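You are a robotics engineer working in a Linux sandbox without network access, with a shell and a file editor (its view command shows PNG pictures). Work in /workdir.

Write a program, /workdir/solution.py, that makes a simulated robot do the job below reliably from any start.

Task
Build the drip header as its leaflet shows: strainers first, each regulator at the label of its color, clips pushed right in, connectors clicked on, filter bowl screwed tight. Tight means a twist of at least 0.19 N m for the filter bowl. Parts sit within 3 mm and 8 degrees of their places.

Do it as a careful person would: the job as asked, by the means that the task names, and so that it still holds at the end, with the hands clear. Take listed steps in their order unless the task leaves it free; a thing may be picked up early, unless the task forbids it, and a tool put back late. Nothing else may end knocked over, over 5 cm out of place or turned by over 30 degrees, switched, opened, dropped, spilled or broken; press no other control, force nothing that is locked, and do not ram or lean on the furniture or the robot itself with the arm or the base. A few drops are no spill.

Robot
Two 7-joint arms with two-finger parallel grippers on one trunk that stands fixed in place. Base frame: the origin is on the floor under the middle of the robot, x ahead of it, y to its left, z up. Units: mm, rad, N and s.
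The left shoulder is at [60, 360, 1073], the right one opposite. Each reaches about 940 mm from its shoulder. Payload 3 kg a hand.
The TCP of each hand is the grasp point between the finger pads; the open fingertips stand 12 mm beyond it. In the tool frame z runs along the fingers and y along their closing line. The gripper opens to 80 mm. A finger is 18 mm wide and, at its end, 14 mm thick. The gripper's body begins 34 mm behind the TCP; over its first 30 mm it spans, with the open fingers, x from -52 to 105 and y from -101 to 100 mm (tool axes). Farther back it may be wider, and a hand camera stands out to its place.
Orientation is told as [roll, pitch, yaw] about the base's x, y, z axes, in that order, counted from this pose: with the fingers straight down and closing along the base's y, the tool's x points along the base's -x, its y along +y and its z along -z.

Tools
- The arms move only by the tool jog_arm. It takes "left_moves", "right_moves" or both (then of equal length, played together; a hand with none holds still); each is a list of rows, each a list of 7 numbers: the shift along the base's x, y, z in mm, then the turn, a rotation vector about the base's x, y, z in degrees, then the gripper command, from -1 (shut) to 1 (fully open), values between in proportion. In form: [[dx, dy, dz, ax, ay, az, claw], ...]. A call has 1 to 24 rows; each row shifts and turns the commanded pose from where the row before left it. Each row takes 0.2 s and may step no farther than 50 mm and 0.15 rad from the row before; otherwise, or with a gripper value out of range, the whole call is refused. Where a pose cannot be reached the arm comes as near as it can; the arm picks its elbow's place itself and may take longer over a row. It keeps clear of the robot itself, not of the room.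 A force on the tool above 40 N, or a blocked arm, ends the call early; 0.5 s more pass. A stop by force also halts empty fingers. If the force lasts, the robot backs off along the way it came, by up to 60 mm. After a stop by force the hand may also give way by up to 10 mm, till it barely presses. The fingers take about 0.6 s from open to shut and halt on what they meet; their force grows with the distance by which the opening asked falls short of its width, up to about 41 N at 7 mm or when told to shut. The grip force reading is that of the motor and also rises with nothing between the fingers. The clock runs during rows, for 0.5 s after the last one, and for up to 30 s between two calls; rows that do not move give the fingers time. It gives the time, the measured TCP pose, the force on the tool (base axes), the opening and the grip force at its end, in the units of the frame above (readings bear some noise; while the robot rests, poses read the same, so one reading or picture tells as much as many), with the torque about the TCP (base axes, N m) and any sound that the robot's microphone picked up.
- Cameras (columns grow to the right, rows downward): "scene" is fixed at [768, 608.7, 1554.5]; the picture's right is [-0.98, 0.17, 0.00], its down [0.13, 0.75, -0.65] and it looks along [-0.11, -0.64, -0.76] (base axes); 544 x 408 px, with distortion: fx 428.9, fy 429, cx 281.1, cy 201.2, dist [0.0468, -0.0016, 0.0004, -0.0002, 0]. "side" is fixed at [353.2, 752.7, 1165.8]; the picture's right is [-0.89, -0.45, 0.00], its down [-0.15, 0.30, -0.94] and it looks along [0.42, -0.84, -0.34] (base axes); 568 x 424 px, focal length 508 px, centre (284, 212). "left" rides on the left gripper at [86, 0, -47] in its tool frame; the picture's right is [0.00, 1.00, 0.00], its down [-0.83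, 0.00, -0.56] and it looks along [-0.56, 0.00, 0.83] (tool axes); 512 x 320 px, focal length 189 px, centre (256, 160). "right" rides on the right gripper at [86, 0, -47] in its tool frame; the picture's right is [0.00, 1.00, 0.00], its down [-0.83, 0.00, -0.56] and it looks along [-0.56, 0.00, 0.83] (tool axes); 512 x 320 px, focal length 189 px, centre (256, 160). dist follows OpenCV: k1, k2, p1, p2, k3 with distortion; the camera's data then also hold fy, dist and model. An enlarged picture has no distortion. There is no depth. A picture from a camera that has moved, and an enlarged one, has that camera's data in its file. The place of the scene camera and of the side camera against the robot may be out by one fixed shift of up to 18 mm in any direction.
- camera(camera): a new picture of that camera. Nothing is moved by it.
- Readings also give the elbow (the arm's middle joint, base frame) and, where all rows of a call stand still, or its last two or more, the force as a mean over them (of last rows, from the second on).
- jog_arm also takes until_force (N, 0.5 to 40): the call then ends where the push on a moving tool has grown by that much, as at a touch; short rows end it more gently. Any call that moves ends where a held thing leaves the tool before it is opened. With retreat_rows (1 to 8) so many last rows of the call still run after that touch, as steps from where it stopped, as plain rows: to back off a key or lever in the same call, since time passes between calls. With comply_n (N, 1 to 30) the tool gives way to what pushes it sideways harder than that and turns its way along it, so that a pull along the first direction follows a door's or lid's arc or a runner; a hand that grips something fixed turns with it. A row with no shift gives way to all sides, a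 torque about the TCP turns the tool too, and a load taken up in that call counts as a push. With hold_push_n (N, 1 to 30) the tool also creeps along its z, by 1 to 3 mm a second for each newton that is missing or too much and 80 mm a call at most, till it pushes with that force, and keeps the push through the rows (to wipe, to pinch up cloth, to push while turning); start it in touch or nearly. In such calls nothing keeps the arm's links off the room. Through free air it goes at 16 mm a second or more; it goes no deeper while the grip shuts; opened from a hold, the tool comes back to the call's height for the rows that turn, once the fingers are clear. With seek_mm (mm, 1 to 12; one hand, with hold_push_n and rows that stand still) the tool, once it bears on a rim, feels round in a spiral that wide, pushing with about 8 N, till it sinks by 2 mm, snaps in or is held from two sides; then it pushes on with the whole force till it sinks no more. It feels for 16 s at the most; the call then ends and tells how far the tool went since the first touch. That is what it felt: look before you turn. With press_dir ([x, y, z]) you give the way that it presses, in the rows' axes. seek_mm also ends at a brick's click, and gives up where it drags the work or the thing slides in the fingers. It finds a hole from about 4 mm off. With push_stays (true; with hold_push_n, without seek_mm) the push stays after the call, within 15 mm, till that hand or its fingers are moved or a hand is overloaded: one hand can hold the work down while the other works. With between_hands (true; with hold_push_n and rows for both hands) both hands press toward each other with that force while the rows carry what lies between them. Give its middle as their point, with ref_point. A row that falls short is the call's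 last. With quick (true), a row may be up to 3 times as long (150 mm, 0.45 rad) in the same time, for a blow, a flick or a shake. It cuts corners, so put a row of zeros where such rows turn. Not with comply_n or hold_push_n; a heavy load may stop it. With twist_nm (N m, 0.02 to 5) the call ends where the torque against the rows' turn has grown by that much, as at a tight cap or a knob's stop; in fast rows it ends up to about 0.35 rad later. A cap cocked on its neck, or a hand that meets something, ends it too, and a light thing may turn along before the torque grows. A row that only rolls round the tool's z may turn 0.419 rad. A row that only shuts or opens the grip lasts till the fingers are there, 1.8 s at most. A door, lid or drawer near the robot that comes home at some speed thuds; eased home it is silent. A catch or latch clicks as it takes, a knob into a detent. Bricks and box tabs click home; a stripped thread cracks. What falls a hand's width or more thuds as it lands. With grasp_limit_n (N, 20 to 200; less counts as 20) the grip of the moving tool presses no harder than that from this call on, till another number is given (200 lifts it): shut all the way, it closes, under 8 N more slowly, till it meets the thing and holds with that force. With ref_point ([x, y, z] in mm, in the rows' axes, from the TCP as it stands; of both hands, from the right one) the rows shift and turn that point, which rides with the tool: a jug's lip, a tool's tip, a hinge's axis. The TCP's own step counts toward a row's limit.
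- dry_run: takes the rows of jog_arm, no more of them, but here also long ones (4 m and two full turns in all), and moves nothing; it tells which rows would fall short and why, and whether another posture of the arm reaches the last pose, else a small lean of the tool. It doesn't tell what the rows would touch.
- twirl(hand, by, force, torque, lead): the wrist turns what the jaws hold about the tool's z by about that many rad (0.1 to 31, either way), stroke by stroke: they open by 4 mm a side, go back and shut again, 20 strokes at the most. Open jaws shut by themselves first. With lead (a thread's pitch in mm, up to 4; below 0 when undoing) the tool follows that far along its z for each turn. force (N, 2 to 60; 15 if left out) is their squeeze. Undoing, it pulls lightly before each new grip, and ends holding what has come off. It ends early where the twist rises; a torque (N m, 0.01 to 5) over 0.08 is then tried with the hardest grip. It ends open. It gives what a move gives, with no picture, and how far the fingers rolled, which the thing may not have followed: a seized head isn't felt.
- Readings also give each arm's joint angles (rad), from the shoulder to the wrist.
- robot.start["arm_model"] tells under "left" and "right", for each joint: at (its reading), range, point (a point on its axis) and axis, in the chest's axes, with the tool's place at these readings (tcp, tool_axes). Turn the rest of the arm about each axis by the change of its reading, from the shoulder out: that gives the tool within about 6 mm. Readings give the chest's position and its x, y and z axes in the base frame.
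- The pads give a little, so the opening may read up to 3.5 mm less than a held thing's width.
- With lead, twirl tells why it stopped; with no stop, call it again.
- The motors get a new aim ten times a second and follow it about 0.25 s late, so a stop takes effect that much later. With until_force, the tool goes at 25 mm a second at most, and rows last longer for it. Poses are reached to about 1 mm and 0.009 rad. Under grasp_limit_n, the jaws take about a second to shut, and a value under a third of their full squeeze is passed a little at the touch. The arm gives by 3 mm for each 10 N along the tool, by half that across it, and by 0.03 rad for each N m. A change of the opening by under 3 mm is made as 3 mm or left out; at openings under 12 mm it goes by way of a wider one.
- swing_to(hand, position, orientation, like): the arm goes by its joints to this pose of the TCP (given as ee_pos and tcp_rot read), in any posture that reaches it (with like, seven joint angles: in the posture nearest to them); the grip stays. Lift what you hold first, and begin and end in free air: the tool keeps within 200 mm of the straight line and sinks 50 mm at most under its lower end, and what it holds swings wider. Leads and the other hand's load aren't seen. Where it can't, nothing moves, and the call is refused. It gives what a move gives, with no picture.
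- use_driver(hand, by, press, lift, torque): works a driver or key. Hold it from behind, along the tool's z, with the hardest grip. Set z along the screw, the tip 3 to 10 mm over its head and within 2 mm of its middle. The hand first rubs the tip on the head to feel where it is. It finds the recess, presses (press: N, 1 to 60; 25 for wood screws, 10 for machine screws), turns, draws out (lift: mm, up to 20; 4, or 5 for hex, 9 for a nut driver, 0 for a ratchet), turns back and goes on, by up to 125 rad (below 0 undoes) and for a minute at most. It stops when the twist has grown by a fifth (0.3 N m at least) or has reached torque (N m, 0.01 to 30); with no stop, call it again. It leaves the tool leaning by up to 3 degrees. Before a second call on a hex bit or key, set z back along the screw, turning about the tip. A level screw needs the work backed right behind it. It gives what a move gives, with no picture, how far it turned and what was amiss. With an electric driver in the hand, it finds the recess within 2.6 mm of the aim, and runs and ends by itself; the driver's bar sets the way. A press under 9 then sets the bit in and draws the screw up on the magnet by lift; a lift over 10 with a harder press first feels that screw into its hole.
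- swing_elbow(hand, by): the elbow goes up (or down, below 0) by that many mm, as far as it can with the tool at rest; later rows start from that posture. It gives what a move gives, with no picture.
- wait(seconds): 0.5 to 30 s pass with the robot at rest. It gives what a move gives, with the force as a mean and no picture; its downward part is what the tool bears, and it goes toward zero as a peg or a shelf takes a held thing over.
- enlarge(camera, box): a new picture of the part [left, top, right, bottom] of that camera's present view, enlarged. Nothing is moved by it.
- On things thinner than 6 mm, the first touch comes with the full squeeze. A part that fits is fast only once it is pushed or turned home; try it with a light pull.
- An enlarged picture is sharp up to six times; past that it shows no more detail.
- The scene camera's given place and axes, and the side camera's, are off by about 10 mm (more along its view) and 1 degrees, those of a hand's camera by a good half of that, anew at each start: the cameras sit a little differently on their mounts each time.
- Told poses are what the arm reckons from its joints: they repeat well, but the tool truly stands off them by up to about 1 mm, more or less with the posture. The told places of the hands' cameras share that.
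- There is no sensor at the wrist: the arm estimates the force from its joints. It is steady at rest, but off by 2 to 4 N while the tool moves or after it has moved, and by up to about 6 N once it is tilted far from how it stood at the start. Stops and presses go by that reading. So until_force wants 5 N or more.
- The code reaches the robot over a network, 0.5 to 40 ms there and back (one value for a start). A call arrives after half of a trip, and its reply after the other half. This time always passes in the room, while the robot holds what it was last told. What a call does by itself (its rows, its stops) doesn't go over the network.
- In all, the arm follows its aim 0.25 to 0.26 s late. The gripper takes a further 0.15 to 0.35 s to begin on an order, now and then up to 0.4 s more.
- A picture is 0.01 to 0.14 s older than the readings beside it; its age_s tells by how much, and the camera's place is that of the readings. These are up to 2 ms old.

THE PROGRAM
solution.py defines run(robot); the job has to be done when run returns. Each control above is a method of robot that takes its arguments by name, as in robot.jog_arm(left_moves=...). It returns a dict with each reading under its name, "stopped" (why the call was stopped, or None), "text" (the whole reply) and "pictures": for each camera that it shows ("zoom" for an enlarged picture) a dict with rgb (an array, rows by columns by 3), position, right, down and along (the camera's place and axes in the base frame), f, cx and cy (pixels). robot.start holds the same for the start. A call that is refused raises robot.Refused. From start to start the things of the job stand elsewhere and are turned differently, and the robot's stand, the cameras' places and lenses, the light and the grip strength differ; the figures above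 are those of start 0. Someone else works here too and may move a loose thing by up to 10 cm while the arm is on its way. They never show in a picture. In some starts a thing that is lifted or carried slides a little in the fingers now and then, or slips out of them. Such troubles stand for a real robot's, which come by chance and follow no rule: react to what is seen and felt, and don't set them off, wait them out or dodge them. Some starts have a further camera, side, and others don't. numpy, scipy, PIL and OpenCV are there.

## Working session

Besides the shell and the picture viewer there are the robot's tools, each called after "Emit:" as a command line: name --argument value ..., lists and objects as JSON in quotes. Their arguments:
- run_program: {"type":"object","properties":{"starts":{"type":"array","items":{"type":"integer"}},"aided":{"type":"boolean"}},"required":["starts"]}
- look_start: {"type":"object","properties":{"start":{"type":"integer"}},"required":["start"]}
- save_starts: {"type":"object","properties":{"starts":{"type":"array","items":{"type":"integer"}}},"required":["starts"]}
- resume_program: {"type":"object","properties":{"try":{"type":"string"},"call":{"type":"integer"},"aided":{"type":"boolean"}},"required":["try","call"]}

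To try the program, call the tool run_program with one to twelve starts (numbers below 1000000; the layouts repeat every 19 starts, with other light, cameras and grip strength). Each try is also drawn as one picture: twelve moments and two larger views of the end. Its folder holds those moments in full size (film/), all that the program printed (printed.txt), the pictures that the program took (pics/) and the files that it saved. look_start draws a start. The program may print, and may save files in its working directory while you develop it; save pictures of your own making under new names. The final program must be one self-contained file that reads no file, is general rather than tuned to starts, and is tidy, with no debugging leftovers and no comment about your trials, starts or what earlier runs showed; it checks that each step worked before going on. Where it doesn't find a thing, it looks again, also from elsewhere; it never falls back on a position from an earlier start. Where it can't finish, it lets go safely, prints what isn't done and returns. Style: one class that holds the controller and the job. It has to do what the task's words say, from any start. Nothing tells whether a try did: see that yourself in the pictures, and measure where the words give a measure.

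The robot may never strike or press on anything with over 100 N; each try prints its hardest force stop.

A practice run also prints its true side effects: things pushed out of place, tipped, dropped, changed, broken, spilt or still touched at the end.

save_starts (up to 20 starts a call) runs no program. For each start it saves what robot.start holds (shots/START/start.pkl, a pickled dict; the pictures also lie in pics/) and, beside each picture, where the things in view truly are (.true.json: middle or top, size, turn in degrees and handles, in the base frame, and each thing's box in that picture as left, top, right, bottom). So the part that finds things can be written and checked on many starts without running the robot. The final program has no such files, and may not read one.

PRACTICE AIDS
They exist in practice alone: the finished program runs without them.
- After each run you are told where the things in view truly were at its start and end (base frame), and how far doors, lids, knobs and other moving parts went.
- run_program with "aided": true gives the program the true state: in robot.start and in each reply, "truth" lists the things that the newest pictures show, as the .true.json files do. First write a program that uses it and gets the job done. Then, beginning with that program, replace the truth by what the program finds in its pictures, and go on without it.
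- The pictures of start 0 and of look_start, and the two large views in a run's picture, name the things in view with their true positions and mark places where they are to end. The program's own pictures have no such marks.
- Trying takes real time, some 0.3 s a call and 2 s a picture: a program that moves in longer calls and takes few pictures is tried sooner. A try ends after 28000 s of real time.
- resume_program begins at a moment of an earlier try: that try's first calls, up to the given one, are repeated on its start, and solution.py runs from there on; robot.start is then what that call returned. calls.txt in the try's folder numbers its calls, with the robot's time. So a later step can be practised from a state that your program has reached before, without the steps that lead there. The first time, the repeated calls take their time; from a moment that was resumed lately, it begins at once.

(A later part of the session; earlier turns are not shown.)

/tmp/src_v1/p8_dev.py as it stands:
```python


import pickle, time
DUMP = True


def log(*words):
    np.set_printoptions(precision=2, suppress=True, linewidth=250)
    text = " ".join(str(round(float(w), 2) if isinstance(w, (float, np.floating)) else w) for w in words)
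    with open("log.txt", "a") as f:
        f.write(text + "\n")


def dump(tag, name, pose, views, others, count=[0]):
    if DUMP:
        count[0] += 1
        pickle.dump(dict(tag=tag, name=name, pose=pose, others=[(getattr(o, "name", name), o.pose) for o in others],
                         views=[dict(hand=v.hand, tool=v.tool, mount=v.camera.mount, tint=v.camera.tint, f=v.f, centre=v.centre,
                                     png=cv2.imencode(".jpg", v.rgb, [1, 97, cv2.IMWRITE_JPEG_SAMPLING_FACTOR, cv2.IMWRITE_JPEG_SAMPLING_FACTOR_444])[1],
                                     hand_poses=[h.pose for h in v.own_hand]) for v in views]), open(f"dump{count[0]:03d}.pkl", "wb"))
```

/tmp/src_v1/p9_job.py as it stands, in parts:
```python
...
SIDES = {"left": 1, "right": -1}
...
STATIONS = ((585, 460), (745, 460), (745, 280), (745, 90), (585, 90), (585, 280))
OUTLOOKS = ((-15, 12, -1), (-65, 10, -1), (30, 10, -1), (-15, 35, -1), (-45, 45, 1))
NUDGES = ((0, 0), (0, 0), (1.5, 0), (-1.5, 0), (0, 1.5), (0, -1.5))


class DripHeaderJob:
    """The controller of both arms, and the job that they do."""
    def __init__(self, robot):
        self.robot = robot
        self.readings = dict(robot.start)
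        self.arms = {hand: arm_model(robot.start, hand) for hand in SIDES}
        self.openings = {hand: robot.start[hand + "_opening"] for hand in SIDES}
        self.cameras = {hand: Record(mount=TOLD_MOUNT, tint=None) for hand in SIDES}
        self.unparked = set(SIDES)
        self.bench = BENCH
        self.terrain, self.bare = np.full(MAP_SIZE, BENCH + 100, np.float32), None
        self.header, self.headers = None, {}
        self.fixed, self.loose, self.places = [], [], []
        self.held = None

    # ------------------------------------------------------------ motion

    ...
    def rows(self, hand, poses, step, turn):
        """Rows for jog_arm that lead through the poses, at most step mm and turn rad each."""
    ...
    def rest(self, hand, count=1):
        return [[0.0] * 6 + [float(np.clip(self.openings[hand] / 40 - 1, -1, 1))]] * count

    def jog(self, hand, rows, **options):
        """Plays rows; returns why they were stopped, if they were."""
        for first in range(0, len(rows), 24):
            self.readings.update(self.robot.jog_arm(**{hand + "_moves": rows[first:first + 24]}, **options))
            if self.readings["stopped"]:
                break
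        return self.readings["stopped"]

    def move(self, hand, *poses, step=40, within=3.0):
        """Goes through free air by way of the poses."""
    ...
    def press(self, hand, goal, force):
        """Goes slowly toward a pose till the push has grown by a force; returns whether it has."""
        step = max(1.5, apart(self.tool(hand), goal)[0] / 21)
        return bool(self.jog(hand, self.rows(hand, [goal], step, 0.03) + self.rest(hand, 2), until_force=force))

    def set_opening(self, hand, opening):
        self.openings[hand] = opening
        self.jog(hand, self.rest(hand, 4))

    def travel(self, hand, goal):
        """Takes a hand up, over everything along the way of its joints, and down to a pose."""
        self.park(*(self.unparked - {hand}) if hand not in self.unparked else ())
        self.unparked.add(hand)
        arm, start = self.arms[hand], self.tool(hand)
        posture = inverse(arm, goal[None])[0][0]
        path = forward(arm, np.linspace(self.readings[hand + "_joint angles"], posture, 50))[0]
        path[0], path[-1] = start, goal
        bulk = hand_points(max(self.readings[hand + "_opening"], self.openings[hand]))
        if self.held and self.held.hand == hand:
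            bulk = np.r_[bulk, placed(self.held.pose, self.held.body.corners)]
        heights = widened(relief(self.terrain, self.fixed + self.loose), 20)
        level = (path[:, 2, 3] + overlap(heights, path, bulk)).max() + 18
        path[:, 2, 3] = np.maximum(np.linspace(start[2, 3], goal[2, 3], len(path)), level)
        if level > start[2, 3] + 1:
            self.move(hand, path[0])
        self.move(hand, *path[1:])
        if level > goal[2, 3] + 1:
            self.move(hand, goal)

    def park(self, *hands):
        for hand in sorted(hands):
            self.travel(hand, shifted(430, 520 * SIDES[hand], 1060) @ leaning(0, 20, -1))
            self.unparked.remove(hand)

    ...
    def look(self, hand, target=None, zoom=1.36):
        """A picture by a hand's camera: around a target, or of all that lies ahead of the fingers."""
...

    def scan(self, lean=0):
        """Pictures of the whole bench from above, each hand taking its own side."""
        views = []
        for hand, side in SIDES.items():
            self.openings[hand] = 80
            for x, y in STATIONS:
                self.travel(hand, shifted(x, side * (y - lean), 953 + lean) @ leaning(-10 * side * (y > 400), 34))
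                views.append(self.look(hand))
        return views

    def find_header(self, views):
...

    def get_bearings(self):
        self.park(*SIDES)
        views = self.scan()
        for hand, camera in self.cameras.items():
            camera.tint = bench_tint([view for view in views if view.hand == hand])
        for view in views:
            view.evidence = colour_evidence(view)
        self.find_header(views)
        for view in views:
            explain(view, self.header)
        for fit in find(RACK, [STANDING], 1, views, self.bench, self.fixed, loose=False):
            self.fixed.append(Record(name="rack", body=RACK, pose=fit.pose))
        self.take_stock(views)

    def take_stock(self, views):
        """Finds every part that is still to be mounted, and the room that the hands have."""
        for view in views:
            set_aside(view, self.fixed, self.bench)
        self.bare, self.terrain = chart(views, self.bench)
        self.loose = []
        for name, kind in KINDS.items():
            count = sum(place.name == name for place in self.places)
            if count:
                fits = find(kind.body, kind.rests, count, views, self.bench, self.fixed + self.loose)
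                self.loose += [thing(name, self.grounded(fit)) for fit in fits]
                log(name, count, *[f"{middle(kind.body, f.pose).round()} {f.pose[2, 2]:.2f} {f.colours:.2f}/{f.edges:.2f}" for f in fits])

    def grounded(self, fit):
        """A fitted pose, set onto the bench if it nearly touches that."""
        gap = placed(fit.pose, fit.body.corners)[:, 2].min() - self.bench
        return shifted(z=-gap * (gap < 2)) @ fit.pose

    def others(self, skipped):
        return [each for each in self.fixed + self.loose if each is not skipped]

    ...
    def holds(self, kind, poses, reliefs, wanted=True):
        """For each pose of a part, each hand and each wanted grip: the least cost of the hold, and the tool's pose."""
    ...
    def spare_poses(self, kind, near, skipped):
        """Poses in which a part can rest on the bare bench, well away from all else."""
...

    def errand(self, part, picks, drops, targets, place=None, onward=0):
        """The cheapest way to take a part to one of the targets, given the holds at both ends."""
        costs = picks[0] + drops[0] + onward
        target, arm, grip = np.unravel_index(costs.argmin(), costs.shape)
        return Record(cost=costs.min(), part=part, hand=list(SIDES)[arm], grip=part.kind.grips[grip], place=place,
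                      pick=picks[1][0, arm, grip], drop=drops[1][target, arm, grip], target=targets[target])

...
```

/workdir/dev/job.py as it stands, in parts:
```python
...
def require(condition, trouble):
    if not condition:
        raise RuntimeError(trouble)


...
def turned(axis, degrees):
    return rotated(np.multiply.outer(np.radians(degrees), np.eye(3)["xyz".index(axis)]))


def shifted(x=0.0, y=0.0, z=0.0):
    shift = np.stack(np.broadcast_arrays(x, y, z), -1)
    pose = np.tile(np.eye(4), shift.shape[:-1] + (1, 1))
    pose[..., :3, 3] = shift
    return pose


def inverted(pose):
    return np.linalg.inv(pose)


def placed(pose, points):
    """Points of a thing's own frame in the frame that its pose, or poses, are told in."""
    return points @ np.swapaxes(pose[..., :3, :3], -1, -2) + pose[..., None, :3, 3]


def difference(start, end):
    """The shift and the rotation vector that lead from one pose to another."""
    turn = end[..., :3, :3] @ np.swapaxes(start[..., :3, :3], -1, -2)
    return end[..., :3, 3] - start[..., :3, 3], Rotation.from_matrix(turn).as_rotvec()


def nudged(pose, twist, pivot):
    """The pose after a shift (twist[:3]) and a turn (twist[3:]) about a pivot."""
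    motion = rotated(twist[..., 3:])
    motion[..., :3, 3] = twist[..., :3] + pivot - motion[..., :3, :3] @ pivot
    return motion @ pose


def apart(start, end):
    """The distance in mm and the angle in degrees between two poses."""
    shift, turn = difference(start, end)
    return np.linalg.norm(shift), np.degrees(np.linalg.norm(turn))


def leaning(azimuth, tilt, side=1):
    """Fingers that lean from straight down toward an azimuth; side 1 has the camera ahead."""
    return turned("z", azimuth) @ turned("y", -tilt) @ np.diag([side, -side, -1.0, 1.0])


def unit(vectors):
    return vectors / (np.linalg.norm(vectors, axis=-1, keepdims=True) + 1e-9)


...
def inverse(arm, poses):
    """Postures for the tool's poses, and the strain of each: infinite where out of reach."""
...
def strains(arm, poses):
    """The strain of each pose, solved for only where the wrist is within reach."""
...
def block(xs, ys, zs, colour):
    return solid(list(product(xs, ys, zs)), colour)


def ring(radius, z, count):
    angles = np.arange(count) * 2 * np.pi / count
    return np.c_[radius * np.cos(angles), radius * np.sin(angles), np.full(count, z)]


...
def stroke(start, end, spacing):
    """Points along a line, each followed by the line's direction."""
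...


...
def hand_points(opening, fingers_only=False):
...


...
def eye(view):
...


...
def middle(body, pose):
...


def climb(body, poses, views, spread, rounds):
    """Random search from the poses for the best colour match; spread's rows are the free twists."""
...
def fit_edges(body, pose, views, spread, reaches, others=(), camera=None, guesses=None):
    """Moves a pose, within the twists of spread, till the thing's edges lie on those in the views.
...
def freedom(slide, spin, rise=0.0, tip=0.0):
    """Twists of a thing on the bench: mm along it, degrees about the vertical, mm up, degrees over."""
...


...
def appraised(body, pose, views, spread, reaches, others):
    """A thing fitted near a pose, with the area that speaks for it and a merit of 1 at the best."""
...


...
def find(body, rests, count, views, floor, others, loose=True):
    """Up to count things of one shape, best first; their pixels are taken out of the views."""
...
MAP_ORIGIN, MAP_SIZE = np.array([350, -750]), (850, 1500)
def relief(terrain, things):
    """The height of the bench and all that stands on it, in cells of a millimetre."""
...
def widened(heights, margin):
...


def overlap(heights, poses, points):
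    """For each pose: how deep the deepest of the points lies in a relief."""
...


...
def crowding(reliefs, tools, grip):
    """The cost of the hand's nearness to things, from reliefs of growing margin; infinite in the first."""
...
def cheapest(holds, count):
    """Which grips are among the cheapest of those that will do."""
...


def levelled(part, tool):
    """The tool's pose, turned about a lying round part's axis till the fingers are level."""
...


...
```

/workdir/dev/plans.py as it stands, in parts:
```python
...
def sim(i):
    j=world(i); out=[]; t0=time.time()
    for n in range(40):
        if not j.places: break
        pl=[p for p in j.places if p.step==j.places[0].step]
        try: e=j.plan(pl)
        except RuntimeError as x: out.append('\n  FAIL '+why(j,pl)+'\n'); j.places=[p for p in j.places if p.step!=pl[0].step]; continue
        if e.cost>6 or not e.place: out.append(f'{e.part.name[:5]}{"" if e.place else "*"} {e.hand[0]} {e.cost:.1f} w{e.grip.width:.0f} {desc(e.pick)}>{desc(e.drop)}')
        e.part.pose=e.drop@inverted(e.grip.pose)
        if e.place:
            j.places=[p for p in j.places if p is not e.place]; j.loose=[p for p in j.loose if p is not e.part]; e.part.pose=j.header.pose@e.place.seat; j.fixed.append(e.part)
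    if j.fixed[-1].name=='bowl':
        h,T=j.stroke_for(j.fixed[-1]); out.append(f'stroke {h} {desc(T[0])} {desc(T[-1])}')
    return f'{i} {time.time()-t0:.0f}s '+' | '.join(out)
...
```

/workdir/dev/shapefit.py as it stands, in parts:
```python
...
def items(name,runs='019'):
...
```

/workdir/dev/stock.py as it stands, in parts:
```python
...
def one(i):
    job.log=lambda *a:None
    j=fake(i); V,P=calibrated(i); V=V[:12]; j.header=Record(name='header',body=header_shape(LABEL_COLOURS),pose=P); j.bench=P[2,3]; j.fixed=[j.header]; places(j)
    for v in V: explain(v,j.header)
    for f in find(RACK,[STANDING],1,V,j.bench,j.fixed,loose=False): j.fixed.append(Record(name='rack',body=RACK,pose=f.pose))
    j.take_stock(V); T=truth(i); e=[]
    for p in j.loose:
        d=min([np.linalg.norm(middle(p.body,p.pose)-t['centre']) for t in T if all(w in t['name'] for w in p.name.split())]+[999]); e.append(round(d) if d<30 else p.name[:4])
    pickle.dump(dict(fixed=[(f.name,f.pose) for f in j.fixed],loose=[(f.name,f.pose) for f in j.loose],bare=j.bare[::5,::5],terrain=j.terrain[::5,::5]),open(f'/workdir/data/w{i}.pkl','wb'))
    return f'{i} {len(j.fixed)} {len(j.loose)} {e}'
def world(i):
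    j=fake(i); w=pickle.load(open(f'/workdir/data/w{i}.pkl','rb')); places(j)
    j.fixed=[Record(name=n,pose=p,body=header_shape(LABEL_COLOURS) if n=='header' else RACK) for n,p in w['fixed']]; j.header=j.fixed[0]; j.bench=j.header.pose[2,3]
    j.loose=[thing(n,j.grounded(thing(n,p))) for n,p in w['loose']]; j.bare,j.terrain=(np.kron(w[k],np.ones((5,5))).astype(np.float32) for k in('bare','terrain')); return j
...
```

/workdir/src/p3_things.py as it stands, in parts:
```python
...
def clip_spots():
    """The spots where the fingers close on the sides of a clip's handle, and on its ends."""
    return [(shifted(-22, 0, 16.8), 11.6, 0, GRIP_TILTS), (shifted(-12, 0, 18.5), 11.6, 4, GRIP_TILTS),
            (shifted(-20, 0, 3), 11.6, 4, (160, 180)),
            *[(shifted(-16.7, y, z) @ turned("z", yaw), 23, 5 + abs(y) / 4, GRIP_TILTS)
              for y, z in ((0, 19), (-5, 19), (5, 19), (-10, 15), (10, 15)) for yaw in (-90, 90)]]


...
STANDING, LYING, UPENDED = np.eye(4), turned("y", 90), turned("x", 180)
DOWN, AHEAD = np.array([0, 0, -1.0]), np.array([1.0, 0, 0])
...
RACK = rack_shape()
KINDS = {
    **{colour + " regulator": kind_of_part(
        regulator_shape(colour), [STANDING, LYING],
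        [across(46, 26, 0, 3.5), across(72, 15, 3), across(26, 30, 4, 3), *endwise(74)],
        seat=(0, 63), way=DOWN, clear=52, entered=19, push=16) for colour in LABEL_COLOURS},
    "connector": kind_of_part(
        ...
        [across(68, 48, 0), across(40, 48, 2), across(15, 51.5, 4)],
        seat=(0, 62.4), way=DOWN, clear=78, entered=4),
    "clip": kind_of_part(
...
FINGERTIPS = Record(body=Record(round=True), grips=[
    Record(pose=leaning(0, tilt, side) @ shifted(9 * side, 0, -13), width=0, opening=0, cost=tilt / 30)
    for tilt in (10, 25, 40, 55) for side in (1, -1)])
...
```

View /tmp/a.png

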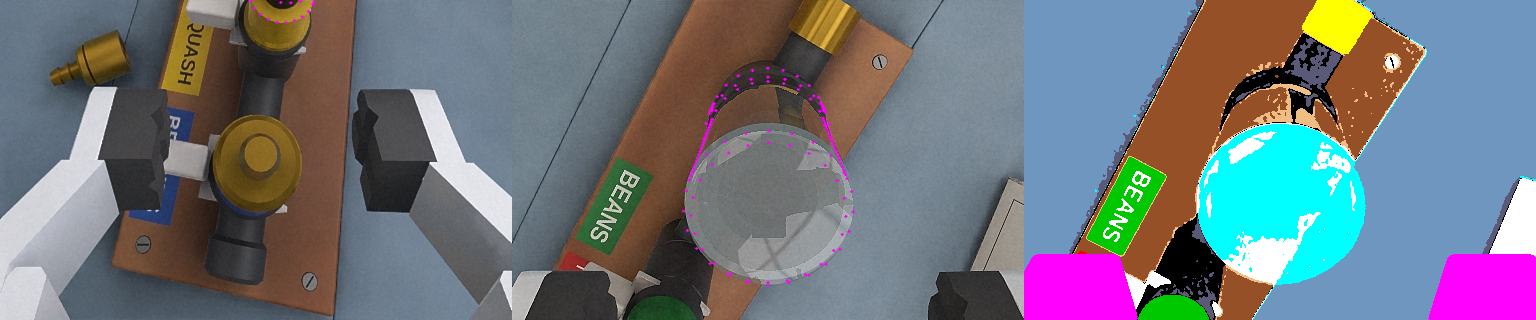

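```bash
cd /workdir; python3 - <<'E'
p='src/p3_things.py'; s=open(p).read()
s=s.replace('seat=(0, 62.4), way=DOWN, clear=78, entered=4)','seat=(0, 63), way=DOWN, clear=78, entered=3.5)').replace('(160, 180))','[180])')
open(p,'w').write(s)
p='src/p9_job.py'; s=open(p).read()
s=s.replace('''NUDGES = ((0, 0), (0, 0), (1.5, 0), (-1.5, 0), (0, 1.5), (0, -1.5))
''','''NUDGES = ((0, 0), (0, 0), (1.5, 0), (-1.5, 0), (0, 1.5), (0, -1.5), (4, 0), (-4, 0), (0, 4), (0, -4))
THREAD_DEPTH, TIGHT_TWIST = 9.0, 0.45
PATIENCE = 9
''')
s=s.replace('''        self.held = None

    # ---''','''        self.held, self.surveyed = None, False

    # ---''',1)
s=s.replace('''            if self.readings["stopped"]:
                break''','''            if self.readings["stopped"]:
                log("  stop", self.readings["time"], self.readings["stopped"][:150]) if "asked" not in self.readings["stopped"] else 0
                break''')
s=s.replace('''    def travel(self, hand, goal):
        """Takes a hand up, over everything along the way of its joints, and down to a pose."""
        self.park(*(self.unparked - {hand}) if hand not in self.unparked else ())
        self.unparked.add(hand)
''','''    def travel(self, hand, goal, opening=None):
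        """Takes a hand up, over everything along the way of its joints, and down to a pose."""
        if hand not in self.unparked:
            self.park()
        self.unparked.add(hand)
        opening = self.openings[hand] if opening is None else opening
''')
s=s.replace('hand_points(max(self.readings[hand + "_opening"], self.openings[hand]))','hand_points(max(self.readings[hand + "_opening"], opening))')
s=s.replace('''            self.move(hand, path[0])
        self.move(hand, *path[1:])''','''            self.move(hand, path[0])
        self.openings[hand] = opening
        self.move(hand, *path[1:])''')
s=s.replace('''    def park(self, *hands):
        for hand in sorted(hands):''','''    def park(self):
        for hand in sorted(self.unparked):''')
s=s.replace('''    def scan(self, lean=0):
        """Pictures of the whole bench from above, each hand taking its own side."""
        views = []
        for hand, side in SIDES.items():
            self.openings[hand] = 80
            for x, y in STATIONS:
                self.travel(hand, shifted(x, side * (y - lean), 953 + lean) @ leaning(-10 * side * (y > 400), 34))
                views.append(self.look(hand))
        return views
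''','''    def scan(self, offset):
        """Pictures of the whole bench from above, each hand taking its own side."""
        views = []
        for (hand, side), (x, y) in product(SIDES.items(), STATIONS):
            station = shifted(x + offset, side * (y - offset), 953 + abs(offset) / 2)
            self.travel(hand, station @ leaning(-10 * side * (y > 400), 34), 80)
            views.append(self.look(hand))
        return views
''')
s=s.replace('''    def get_bearings(self):
        self.park(*SIDES)
        views = self.scan()
''','''    def get_bearings(self, offset):
        """Finds the header, the rack and the parts."""
        self.park()
        views = self.scan(offset)
''')
s=s.replace('find(RACK, [STANDING], 1, views, self.bench, self.fixed, loose=False)','find(RACK, [STANDING], 1, views, np.full(MAP_SIZE, self.bench), self.fixed, loose=False)')
s=s.replace('''        self.loose = []
        for name, kind in KINDS.items():''','''        floor = relief(np.full(MAP_SIZE, self.bench, np.float32), self.fixed).clip(max=self.bench + 17)
        self.loose, self.surveyed = [], True
        for name, kind in KINDS.items():''')
s=s.replace('count, views, self.bench, self.fixed + self.loose)','count, views, floor, self.fixed + self.loose)')
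a=s.index('    def errand(self, part')
s=s[:a]+'''    def errand(self, deed, part, grips, picks, drops, targets, onward=0):
        """The cheapest way to take a part to one of the targets, given the holds at both ends."""
        costs = picks[0] + drops[0] + onward
        target, arm, grip = np.unravel_index(costs.argmin(), costs.shape)
        return Record(deed=deed, cost=costs.min(), part=part, hand=list(SIDES)[arm], grip=grips[grip], place=None,
                      pick=picks[1][0, arm, grip], drop=drops[1][target, arm, grip], target=targets[target])

    def picks(self, part):
        return self.holds(part.kind, part.pose[None], self.reliefs(part))

    def plan(self, places):
        """The next errand: a part straight to the most awkward of the places, else to where it can be taken anew."""
        reliefs, wishes = self.reliefs(), []
        for place in places:
            kind = KINDS[place.name]
            target = self.header.pose @ place.seat @ shifted(*-kind.short * kind.way)
            before = np.linspace(0, kind.clear, 1 if kind.body.round else 5)
            costs, tools = self.holds(kind, target @ shifted(*np.outer(-kind.way, before)), reliefs)
            wishes.append((place, target[None], (costs.max(0, keepdims=True), tools[:1])))
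        wishes.sort(key=lambda wish: -np.sort(wish[2][0].min(1).ravel())[:8].clip(max=20).sum())
        for place, target, drops in wishes:
            parts = [(part, self.picks(part)) for part in self.loose if part.name == place.name]
            errands = [self.errand(self.insert, part, part.kind.grips, picks, drops, target) for part, picks in parts]
            for errand in errands:
                errand.place = place
            for part, picks in sorted(parts, key=lambda pair: pair[1][0].min()):
                if min(errand.cost for errand in errands) > 9 and np.isfinite(picks[0].min() + drops[0].min()):
                    errands.append(self.detour(part, picks, drops, target[0]))
            if errands and np.isfinite(min(errand.cost for errand in errands)):
                return min(errands, key=lambda errand: errand.cost)
        names = sorted({place.name for place in places})
        for errand in (errand for part in self.loose if part.name in names for errand in self.remedies(part)):
            if np.isfinite(errand.cost):
                return errand
        raise RuntimeError(f"no {' or '.join(names)} was found that can be taken to its place")

    def detour(self, part, picks, drops, target):
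        """The errand that lays a part out so that it can then be taken to its target."""
        spare, reliefs = self.spare_poses(part.kind, (part.pose + target)[:3, 3] / 2, part), self.reliefs(part)
        stays = self.holds(part.kind, spare, reliefs, cheapest(picks, 12))
        fit = np.isfinite(picks[0] + stays[0]).any((1, 2))
        onward = np.full((len(spare), 1, 1), np.inf)
        onward[fit] = (self.holds(part.kind, spare[fit], reliefs, cheapest(drops, 12))[0] + drops[0]).min(
            (1, 2), keepdims=True)
        return self.errand(self.set_down, part, part.kind.grips, picks, stays, spare, onward + 2)

    def remedies(self, part):
        """Errands that may help with a part for which there is no way to its place."""
        picks = self.picks(part)
        if np.isfinite(picks[0].min()):
            yield self.turning_over(part, picks)
        costs, tools = self.holds(part.kind, part.pose[None], [widened(relief(self.terrain, self.fixed), 2)] * 3)
        best = np.unravel_index(costs.argmin(), costs.shape)
        bulk = hand_points(part.kind.grips[best[2]].opening)
        for other in self.loose if np.isfinite(costs[best]) else []:
            alone = widened(relief(np.zeros_like(self.terrain), [other]), 3)
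            if other is not part and overlap(alone, tools[best][None], bulk) > -1:
                yield self.clearing(other, 3 * other.pose[:3, 3] - 2 * part.pose[:3, 3])
        yield self.dragging(part)

    def clearing(self, part, toward):
        """The errand that puts a part down elsewhere."""
        picks, spare = self.picks(part), self.spare_poses(part.kind, toward, None)
        stays = self.holds(part.kind, spare, self.reliefs(), cheapest(picks, 12))
        return self.errand(self.set_down, part, part.kind.grips, picks, stays, spare)

    def turning_over(self, part, picks):
        """The errand that lets a part go on the bare bench, turned as nearly upright as the hand can hold it."""
        errand = self.errand(self.set_down, part, part.kind.grips, picks, picks, [None])
        ways = np.array([leaning(azimuth, tilt) @ turned("z", spin) for azimuth, tilt, spin
                         in product(range(0, 360, 30), (15, 35, 55), range(0, 360, 90))])
        tools = shifted(*self.spare_poses(part.kind, part.pose[:3, 3], None)[0, :3, 3]) @ ways
        bulk = np.r_[hand_points(errand.grip.opening), placed(inverted(errand.grip.pose), part.body.corners)]
        tools = shifted(z=overlap(self.reliefs(part)[-1], tools, bulk) + 1) @ tools
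        poses = tools @ inverted(errand.grip.pose)
        falls = placed(poses, part.body.corners)[..., 2].min(1) - self.bench
        costs = strains(self.arms[errand.hand], tools) + falls / 3 + 30 * (np.abs(poses[:, 2, 0]) - poses[:, 2, 2])
        errand.cost, errand.drop, errand.target = costs.min(), tools[costs.argmin()], poses[costs.argmin()]
        return errand

    def dragging(self, part):
        """The errand that draws a part along the bench under the fingertips, best to where it can be gripped."""
        reliefs, skin = self.reliefs(part), placed(part.pose, part.body.points)
        top = np.r_[skin[skin[:, 2] > skin[:, 2].max() - 3, :2].mean(0), skin[:, 2].max()]
        lying = part.body.round and abs(part.pose[2, 2]) < 0.7
        ways = unit(np.outer([1, -1], part.pose[:3, 2] * (1, 1, 0))) if lying else ring(1, 0, 8)
        shifts = shifted(*(np.arange(5, 95, 5)[:, None, None] * ways).reshape(-1, 3).T)
        shrunk = cv2.erode(reliefs[0], np.ones((7, 7)))
        blocked = overlap(shrunk, shifts @ part.pose, part.body.points).reshape(-1, len(ways)) > 4
        picks = self.holds(FINGERTIPS, shifted(*top)[None], reliefs)
        ends = shifts[:, None, None] @ picks[1]
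        costs = np.stack([strains(arm, tools) + crowding(reliefs, tools, FINGERTIPS.grips[0]) for arm, tools
                          in zip(self.arms.values(), ends.swapaxes(0, 1).reshape(len(SIDES), -1, 4, 4))])
        costs = np.maximum.accumulate(costs.reshape(len(SIDES), *blocked.shape, -1), 1)
        costs[:, np.logical_or.accumulate(blocked)] = costs[:, :4] = np.inf
        costs = costs.reshape(len(SIDES), len(shifts), -1).swapaxes(0, 1)
        onward, fit = np.zeros((len(shifts), 1, 1)), np.isfinite(costs + picks[0]).any((1, 2))
        onward[fit] = self.holds(part.kind, shifts[fit] @ part.pose, reliefs)[0].min((1, 2), keepdims=True)
        onward = 3 * onward.clip(max=20) + shifts[:, :1, 3:] / 30
        return self.errand(self.drag, part, FINGERTIPS.grips, picks, (costs, ends), shifts @ part.pose, onward)

    # ------------------------------------------------------------ handling

    def approach(self, errand):
        """Looks at a part anew while the hand comes down over it; returns the pose in which to take it."""
        hand, part = errand.hand, errand.part
        hold, views, fit = inverted(part.pose) @ errand.pick, [], part
        self.travel(hand, shifted(z=110) @ errand.pick, errand.grip.opening)
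        for height in (45, 30):
            views.append(self.look(hand, middle(part.body, fit.pose), 2.5))
            starts = [fit.pose, climb(part.body, fit.pose[None], views, freedom(3, 0), 5)]
            fit = max([appraised(part.body, start, views, freedom(2, 3, 1, 2), (3, 2, 1.5, 1, 1), self.others(part))
                       for start in starts], key=lambda fit: fit.edges)
            log(" hover", *difference(part.pose, fit.pose), fit.colours, fit.edges)
            dump("hover", part.name, fit.pose, views, self.others(part)) if height == 30 or not (fit.edges > 0.5 and fit.colours > 0.1) else 0
            require(fit.edges > 0.5 and fit.colours > 0.1, f"the {part.name} is not where it was")
            pick = levelled(part, self.grounded(fit) @ hold)
            self.move(hand, shifted(z=height) @ pick, within=height / 50)
        part.pose = self.grounded(fit)
        return pick

    def grasp(self, errand, pose):
        hand, part = errand.hand, errand.part
        self.press(hand, pose, 8)
        require(apart(self.tool(hand), pose)[0] < 3, f"something is in the way of the {part.name}")
        self.held = Record(hand=hand, part=part, body=part.body, grip=errand.grip,
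                           pose=inverted(self.tool(hand)) @ part.pose)
        self.set_opening(hand, 0)
        self.check_grip()

    def fetch(self, errand):
        self.grasp(errand, self.approach(errand))
        self.loose = [other for other in self.loose if other is not errand.part]
        self.move(errand.hand, shifted(z=25) @ self.tool(errand.hand), step=8)

    def gripping(self):
        return -4 < self.readings[self.held.hand + "_opening"] - self.held.grip.width < 2

    def check_grip(self):
        log(" grip", self.readings[self.held.hand + "_opening"], self.readings[self.held.hand + "_finger_force"])
        require(self.gripping(), f"the {self.held.part.name} is not in the fingers")

    def sight_held(self):
        """Measures how the held part sits in the fingers; returns the view."""
        held, tool = self.held, self.tool(self.held.hand)
        self.check_grip()
        pose, axes = tool @ held.pose, tool[:3, :3].T
        view = self.look(held.hand, middle(held.body, pose), 2)
        play = np.block([[np.diag([2, 0.5, 2]) @ axes, np.zeros((3, 3))],
                         [np.zeros((3, 3)), np.diag(np.radians([0.5, 4, 0.5])) @ axes]])
        dump("held", held.part.name, pose, [view], self.others(None))
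        fit = appraised(held.body, pose, [view], play, (2.5, 1.5, 1, 0.7, 0.7), self.others(None))
        log(" held", axes @ (middle(held.body, fit.pose) - middle(held.body, pose)), np.degrees(axes @ difference(pose, fit.pose)[1]), fit.edges)
        if fit.edges < 0.75:
            slides = np.array(list(product((-3, 0, 3), [0], (-3, 0, 3), [0], (-3, 0, 3), [0]))) @ play
            fits = [appraised(held.body, start, [view], play, (4, 3, 2, 1.5, 1, 0.7), self.others(None))
                    for start in nudged(pose, slides, tool[:3, 3])]
            fit = max([fit, *fits], key=lambda fit: fit.edges - sum(apart(pose, fit.pose)) / 100)
            log(" slid", axes @ (middle(held.body, fit.pose) - middle(held.body, pose)), np.degrees(axes @ difference(pose, fit.pose)[1]), fit.edges)
        require(fit.edges > 0.4, f"the {held.part.name} sits askew in the fingers")
        held.pose = inverted(tool) @ fit.pose
        return view

    def held_pose(self):
        return self.tool(self.held.hand) @ self.held.pose

    def holding_at(self, target, short=0):
        """The tool's pose, turned no more than need be, that has the held part short of a target by some mm."""
        pose, target = self.held_pose(), target @ shifted(*-short * self.held.part.kind.way)
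        if self.held.body.round:
            turn = np.cross(pose[:3, 2], target[:3, 2])
            target = nudged(pose, np.r_[target[:3, 3] - pose[:3, 3], turn], pose[:3, 3])
        return target @ inverted(self.held.pose)

    def let_go(self):
        self.held.part.pose = self.held_pose()
        held, self.held = self.held, None
        self.set_opening(held.hand, held.grip.opening)
        self.move(held.hand, shifted(z=60) @ self.tool(held.hand), step=20)

    def set_down(self, errand):
        hand, part = errand.hand, errand.part
        self.fetch(errand)
        self.travel(hand, shifted(z=25) @ errand.drop)
        self.sight_held()
        self.move(hand, self.holding_at(shifted(z=10) @ errand.target))
        self.press(hand, self.holding_at(shifted(z=-0.5) @ errand.target), 6)
        self.let_go()
        self.loose.append(part)
        self.surveyed = any(abs(rest[2, 2] - errand.target[2, 2]) < 0.01 for rest in part.kind.rests)

    def drag(self, errand):
        hand = errand.hand
        self.press(hand, shifted(z=-8) @ self.approach(errand), 5)
        start, self.surveyed = shifted(z=-4) @ self.tool(hand), False
        end = shifted(*difference(errand.pick, errand.drop)[0]) @ start
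        self.jog(hand, self.rows(hand, [start, end], 4, 0.1) + self.rest(hand), until_force=20)
        self.move(hand, shifted(z=50) @ self.tool(hand), step=15)

    def free_hand(self):
        """Puts whatever is still in the fingers down on the bare bench."""
        held = self.held
        self.set_opening(held.hand, 0)
        if self.readings[held.hand + "_opening"] > 2.5:
            kind, arm = held.part.kind, list(SIDES).index(held.hand)
            spare = self.spare_poses(kind, self.tool(held.hand)[:3, 3], None)
            costs, tools = self.holds(kind, spare, self.reliefs(), [grip is held.grip for grip in kind.grips])
            best, grip = np.unravel_index(costs[:, arm].argmin(), costs[:, arm].shape)
            require(np.isfinite(costs[best, arm, grip]), f"there is no room to put the {held.part.name} down")
            self.travel(held.hand, shifted(z=25) @ tools[best, arm, grip])
            self.press(held.hand, tools[best, arm, grip], 6)
        self.let_go()

    # ------------------------------------------------------------ mounting

    def sight_seat(self, place, view):
        """Where a view shows a place to be: by the header, and for a connector by its regulator too."""
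        seat, correction = self.header.pose @ place.seat, self.headers[view.hand] @ inverted(self.header.pose)
        for base in self.fixed:
            beneath = place.name == "connector" and "regulator" in base.name and apart(base.pose, seat)[0] < 60
            if base is self.header or beneath:
                near = [*self.others(base), Record(body=self.held.body, pose=self.held_pose())]
                pose, edges = fit_edges(base.body, correction @ base.pose, [view], freedom(0.8, 0.1, 0.5),
                                        (2, 1.5, 1, 1), near)
                log(" base", (pose @ inverted(base.pose) @ seat - correction @ seat)[:3, 3], edges)
                correction = pose @ inverted(base.pose) if edges > 0.6 else correction
        return correction @ seat

    def push_home(self, seat):
        """Eases the held part past the rim, then pushes it; returns whether it is in far enough to be let go."""
        hand, kind = self.held.hand, self.held.part.kind
        self.press(hand, self.holding_at(seat, kind.short), 8)
        log(" eased", shortfall(kind, self.held_pose(), seat), np.array(self.readings[hand + "_force"]))
        for _ in range(2):
            if kind.push and shortfall(kind, self.held_pose(), seat) < kind.entered:
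                self.press(hand, self.holding_at(seat, -kind.push), kind.push)
                log(" pushed", shortfall(kind, self.held_pose(), seat), np.array(self.readings[hand + "_force"]), [l for l in self.readings["text"].split("\\n") if "heard" in l])
            if shortfall(kind, self.held_pose(), seat) < 2:
                break
        return shortfall(kind, self.held_pose(), seat) < min(kind.entered, kind.short + 7)

    def insert(self, errand):
        """Takes a part to its place, lines it up, pushes it home and lets go."""
        hand, part, kind = errand.hand, errand.part, errand.part.kind
        self.fetch(errand)
        self.travel(hand, shifted(*(kind.short - kind.clear) * kind.way) @ errand.drop)
        for nudge in NUDGES:
            seat = self.sight_seat(errand.place, self.sight_held()) @ shifted(*nudge @ np.eye(3)[kind.way == 0])
            self.move(hand, self.holding_at(seat, kind.clear - 5), within=0.4)
            if self.push_home(seat):
                self.let_go()
                require(self.confirm(errand), f"the {part.name} is not at its place")
                return
            self.move(hand, self.holding_at(seat, kind.clear), step=10)
        raise RuntimeError(f"the {part.name} does not go into its place")

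    def sight_mounted(self, hand, part, seat):
        """The best fit of a part at a seat, or on the way into it, in a new picture."""
        view = self.look(hand, middle(part.body, seat), 2.5)
        fits = [appraised(part.body, seat @ shifted(*-gap * part.kind.way), [view], freedom(1.5, 3, 2, 2),
                          (3, 2, 1.5, 1, 1), self.others(part)) for gap in (0, 5, 10, 15)]
        dump("seated", part.name, seat, [view], self.others(part))
        log(" seated", *[f"{shortfall(part.kind, fit.pose, seat):.1f}:{fit.colours:.2f}/{fit.edges:.2f}" for fit in fits], *difference(seat, fits[0].pose))
        return max(fits, key=lambda fit: fit.edges + fit.colours / 2 - abs(shortfall(part.kind, fit.pose, seat)) / 100)

    def confirm(self, errand):
        """Looks whether a part is at its place, and takes hold again of one that stands short of its seat."""
        hand, part, place = errand.hand, errand.part, errand.place
        seat = self.headers[hand] @ place.seat
        for _ in range(3):
            fit = self.sight_mounted(hand, part, seat)
            gap = shortfall(part.kind, fit.pose, seat)
            if fit.edges < 0.62 or fit.colours < 0.05:
                return False
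            if gap < 2.5:
                part.pose = self.header.pose @ place.seat
                self.fixed.append(part)
                self.places = [other for other in self.places if other is not place]
                return True
            part.pose = seat @ shifted(*-gap * part.kind.way)
            pose = seat @ shifted(*-max(gap, part.kind.short) * part.kind.way) @ inverted(errand.target) @ errand.drop
            self.move(hand, shifted(z=35) @ pose, within=0.6)
            self.grasp(errand, pose)
            self.push_home(seat)
            self.let_go()
        raise RuntimeError(f"the {part.name} stands short of its seat")

    def recover(self, errand, offset):
        """Empties the hand, sees whether a lost part has fallen into its place, and surveys the bench anew."""
        if self.held:
            self.free_hand()
        if errand and any(place is errand.place for place in self.places):
            self.travel(errand.hand, shifted(z=60) @ errand.drop, errand.grip.opening)
            self.confirm(errand)
        self.take_stock(self.scan(offset))

    def mount_parts(self):
        """Mounts the parts step by step; after any surprise the bench is surveyed anew."""
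        errand, vain_rounds = None, 0
        while self.header is None or self.places:
            require(vain_rounds < PATIENCE, "the work does not get on")
            before, offset = len(self.places), (0, 40, -30)[vain_rounds % 3]
            try:
                if self.header is None:
                    self.get_bearings(offset)
                if not self.surveyed:
                    self.recover(errand, offset)
                if self.places:
                    save(self)
                    errand = None
                    errand = self.plan([place for place in self.places if place.step == self.places[0].step])
                    log("ERRAND", self.readings["time"], errand.deed.__name__, errand.part.name, errand.hand, errand.cost, errand.place.seat[1, 3] if errand.place else errand.target[:3, 3], errand.grip.width, errand.pick[:3, 3], errand.pick[:3, 2], errand.drop[:3, 2])
                    errand.deed(errand)
            except (RuntimeError, self.robot.Refused) as trouble:
                print("Setback:", trouble)
                log("SETBACK", self.readings["time"], trouble)
                self.surveyed = False
            vain_rounds = vain_rounds + 1 if len(self.places) == before else 0

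    def stroke_for(self, bowl):
        """The hand and its poses, clockwise round the bowl, for the longest stroke that has room."""
        reliefs, strokes = self.reliefs(bowl), []
        for hand, tilt, side in product(SIDES, (20, 35, 45, 55, 62), (1, -1)):
            grip = Record(pose=shifted(z=68) @ leaning(0, tilt, side), width=48, opening=62)
            tools = self.headers[hand] @ inverted(self.header.pose) @ bowl.pose
            tools = tools @ turned("z", np.arange(120, -121, -5)) @ grip.pose
            postures, costs = inverse(self.arms[hand], tools)
            costs += crowding(reliefs, tools, grip)
            smooth = np.abs(np.diff(postures, axis=0)).max(1) < 0.35
            strokes += [(costs[first:last + 1].max() + 80 / (last - first), hand, tools[first:last + 1])
                        for first, last in combinations(range(len(tools)), 2)
                        if 4 <= last - first <= 16 and smooth[first:last].all()]
        cost, hand, tools = min(strokes, key=lambda stroke: stroke[0])
        log("stroke", cost, hand, len(tools), tools[0][:3, 2], tools[-1][:3, 2], tools[0][2, 0])
        require(np.isfinite(cost), "there is no room to turn the bowl")
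        return hand, tools

    def turn_bowl(self, hand, tools, limit, **options):
        """Turns the bowl stroke by stroke, till three in a row are stopped or a limit in degrees is reached."""
        self.travel(hand, tools[0], 62)
        angle = refusals = 0
        while refusals < 3 and angle < limit:
            self.set_opening(hand, 0)
            require(self.readings[hand + "_opening"] > 40, "the bowl is not in the fingers")
            stop = self.jog(hand, self.rows(hand, tools[1:], 5, 0.065), **options)
            done = apart(tools[0], self.tool(hand))[1]
            angle, refusals = angle + done, refusals + 1 if stop else 0
            log(" turn", done, angle, bool(stop), np.array(self.readings[hand + "_wrist_torque"]), [l for l in self.readings["text"].split("\\n") if "heard" in l])
            self.set_opening(hand, 62)
            self.move(hand, *tools[:round(done / 5) + 1][::-1])
        self.move(hand, shifted(z=60) @ tools[0])
        return angle, refusals == 3

    def tighten_bowl(self):
        """Screws the bowl down till the twist rises; one that jams high on its thread is backed off first."""
        save(self)
        bowl, angle = self.fixed[-1], 0
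        hand, tools = self.stroke_for(bowl)
        home = self.headers[hand] @ inverted(self.header.pose) @ bowl.pose @ shifted(z=-THREAD_DEPTH)
        for _ in range(3):
            try:
                if angle:
                    self.turn_bowl(hand, tools[::-1], angle + 90)
                angle, tight = self.turn_bowl(hand, tools, 6 * 360, twist_nm=TIGHT_TWIST)
                if tight and shortfall(bowl.kind, self.sight_mounted(hand, bowl, home).pose, home) < THREAD_DEPTH / 2:
                    return
                angle *= tight
            except (RuntimeError, self.robot.Refused) as trouble:
                print("Setback:", trouble)
                log("SETBACK", self.readings["time"], trouble)
                angle = 0
                self.set_opening(hand, 62)
        raise RuntimeError("the bowl does not get tight")

    def withdraw(self):
        """Leaves nothing in the fingers and takes both hands clear of the bench."""
        try:
            if self.held:
                self.free_hand()
            self.park()
        except (RuntimeError, self.robot.Refused) as trouble:
            print("The hands are not clear:", trouble)

    def run(self):
        try:
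            self.mount_parts()
            self.tighten_bowl()
            print("The drip header is built.")
        except (RuntimeError, self.robot.Refused) as trouble:
            missing = ", ".join(place.name for place in self.places) if self.header else "all parts"
            print(f"Not done, as {trouble}. Still to mount: {missing or 'nothing'}. The bowl is not screwed tight.")
        self.withdraw()


def run(robot):
    DripHeaderJob(robot).run()
'''
open(p,'w').write(s)
p='src/p3_things.py'; s=open(p).read()
s+='''

def shortfall(kind, pose, seat):
    """How far a part still has to go along its way to a seat."""
    return (seat - pose)[:3, 3] @ seat[:3, :3] @ kind.way
'''
open(p,'w').write(s)
p='src/p8_dev.py'; s=open(p).read()
s+='''

def save(j):
    t = j.readings["time"]
    pickle.dump(dict(time=t, fixed=[(f.name, f.pose) for f in j.fixed], loose=[(f.name, f.pose) for f in j.loose], headers=j.headers,
                     cameras=j.cameras, arms={h: {k: v for k, v in vars(a).items() if k in ("zero", "limits", "tool", "points", "axes")} for h, a in j.arms.items()},
                     places=j.places, bare=np.uint8(j.bare[::5, ::5]), terrain=np.float32(j.terrain[::5, ::5] - j.bench).astype(np.float16),
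                     unparked=j.unparked, openings=j.openings), open(f"state{int(t):04d}.pkl", "wb"))
'''
open(p,'w').write(s)
E
sed -i 's/j.take_stock(V)/j.take_stock(V)/; s/find(RACK,\[STANDING\],1,V,j.bench,/find(RACK,[STANDING],1,V,np.full(MAP_SIZE,j.bench),/; s/j.bench=j.header.pose\[2,3\]$/j.bench=j.header.pose[2,3]; j.headers={h:j.header.pose for h in SIDES}/' dev/stock.py
python3 - <<'E'
p='/workdir/dev/plans.py'; s=open(p).read()
s=s.replace('''f'{e.part.name[:5]}{"" if e.place else "*"} {e.hand[0]}''','''f'{e.part.name[:5]}{"" if e.place else "*"+e.deed.__name__} {e.hand[0]}''').replace("e.part.pose=e.drop@inverted(e.grip.pose)","e.part.pose=e.target if e.deed==j.drag else e.drop@inverted(e.grip.pose)")
open(p,'w').write(s)
E
(time dev/py dev/stock.py) 2>&1 | tail -24
```

```text
0 2 18 [0, 0, 1, 0, 1, 'conn', 1, 1, 0, 'bowl', 1, 1, 0, 0, 0, 1, 1, 1]
1 2 18 [0, 0, 0, 1, 'conn', 1, 1, 0, 0, 'bowl', 0, 1, 1, 0, 0, 0, 1, 1]
2 2 18 [1, 0, 1, 0, 'conn', 1, 1, 1, 1, 'bowl', 1, 0, 0, 1, 1, 1, 1, 1]
3 2 18 [1, 1, 1, 1, 2, 1, 'conn', 1, 1, 'bowl', 1, 1, 1, 1, 1, 1, 1, 1]
4 2 18 [0, 0, 0, 0, 1, 0, 'conn', 1, 0, 'bowl', 0, 1, 0, 0, 1, 0, 0, 1]
5 2 18 [1, 0, 0, 0, 1, 1, 'conn', 1, 2, 'bowl', 1, 1, 0, 1, 1, 1, 1, 1]
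6 2 18 [1, 1, 0, 1, 1, 1, 'conn', 1, 1, 'bowl', 1, 1, 1, 1, 1, 1, 0, 1]
7 2 18 [1, 0, 2, 2, 1, 1, 1, 'conn', 1, 'bowl', 1, 1, 'clip', 0, 1, 1, 1, 1]
8 2 18 [1, 1, 1, 1, 'conn', 1, 1, 1, 0, 'bowl', 1, 0, 1, 1, 1, 1, 0, 0]
9 2 18 [1, 2, 1, 2, 1, 'conn', 1, 1, 3, 'bowl', 2, 2, 2, 2, 2, 2, 2, 2]
10 2 18 [1, 2, 1, 1, 'conn', 1, 1, 1, 1, 'bowl', 'clip', 1, 1, 1, 0, 0, 0, 1]
11 2 18 [1, 1, 1, 1, 1, 1, 0, 'conn', 0, 'bowl', 1, 1, 1, 1, 1, 1, 1, 0]
12 2 18 [1, 1, 2, 1, 0, 0, 'conn', 1, 1, 'bowl', 1, 1, 1, 1, 1, 1, 0, 1]
13 2 18 [3, 2, 2, 2, 1, 'conn', 1, 1, 1, 'bowl', 1, 1, 1, 1, 1, 0, 1, 1]
14 2 18 [2, 2, 2, 1, 'conn', 1, 1, 0, 1, 'bowl', 1, 1, 1, 1, 1, 1, 1, 1]
15 2 18 [2, 1, 2, 1, 1, 1, 0, 'conn', 1, 'bowl', 1, 2, 1, 2, 1, 1, 1, 1]
16 2 18 [1, 2, 0, 1, 1, 1, 'conn', 2, 1, 'bowl', 1, 0, 'clip', 1, 1, 1, 1, 1]
17 2 18 [1, 1, 1, 1, 'conn', 0, 0, 1, 0, 'bowl', 1, 1, 1, 1, 1, 1, 1, 1]
18 2 18 [3, 2, 2, 2, 2, 2, 'conn', 1, 1, 'bowl', 0, 2, 1, 1, 1, 1, 0, 1]

real	4m21.712s
user	8m11.088s
sys	0m3.010s
```

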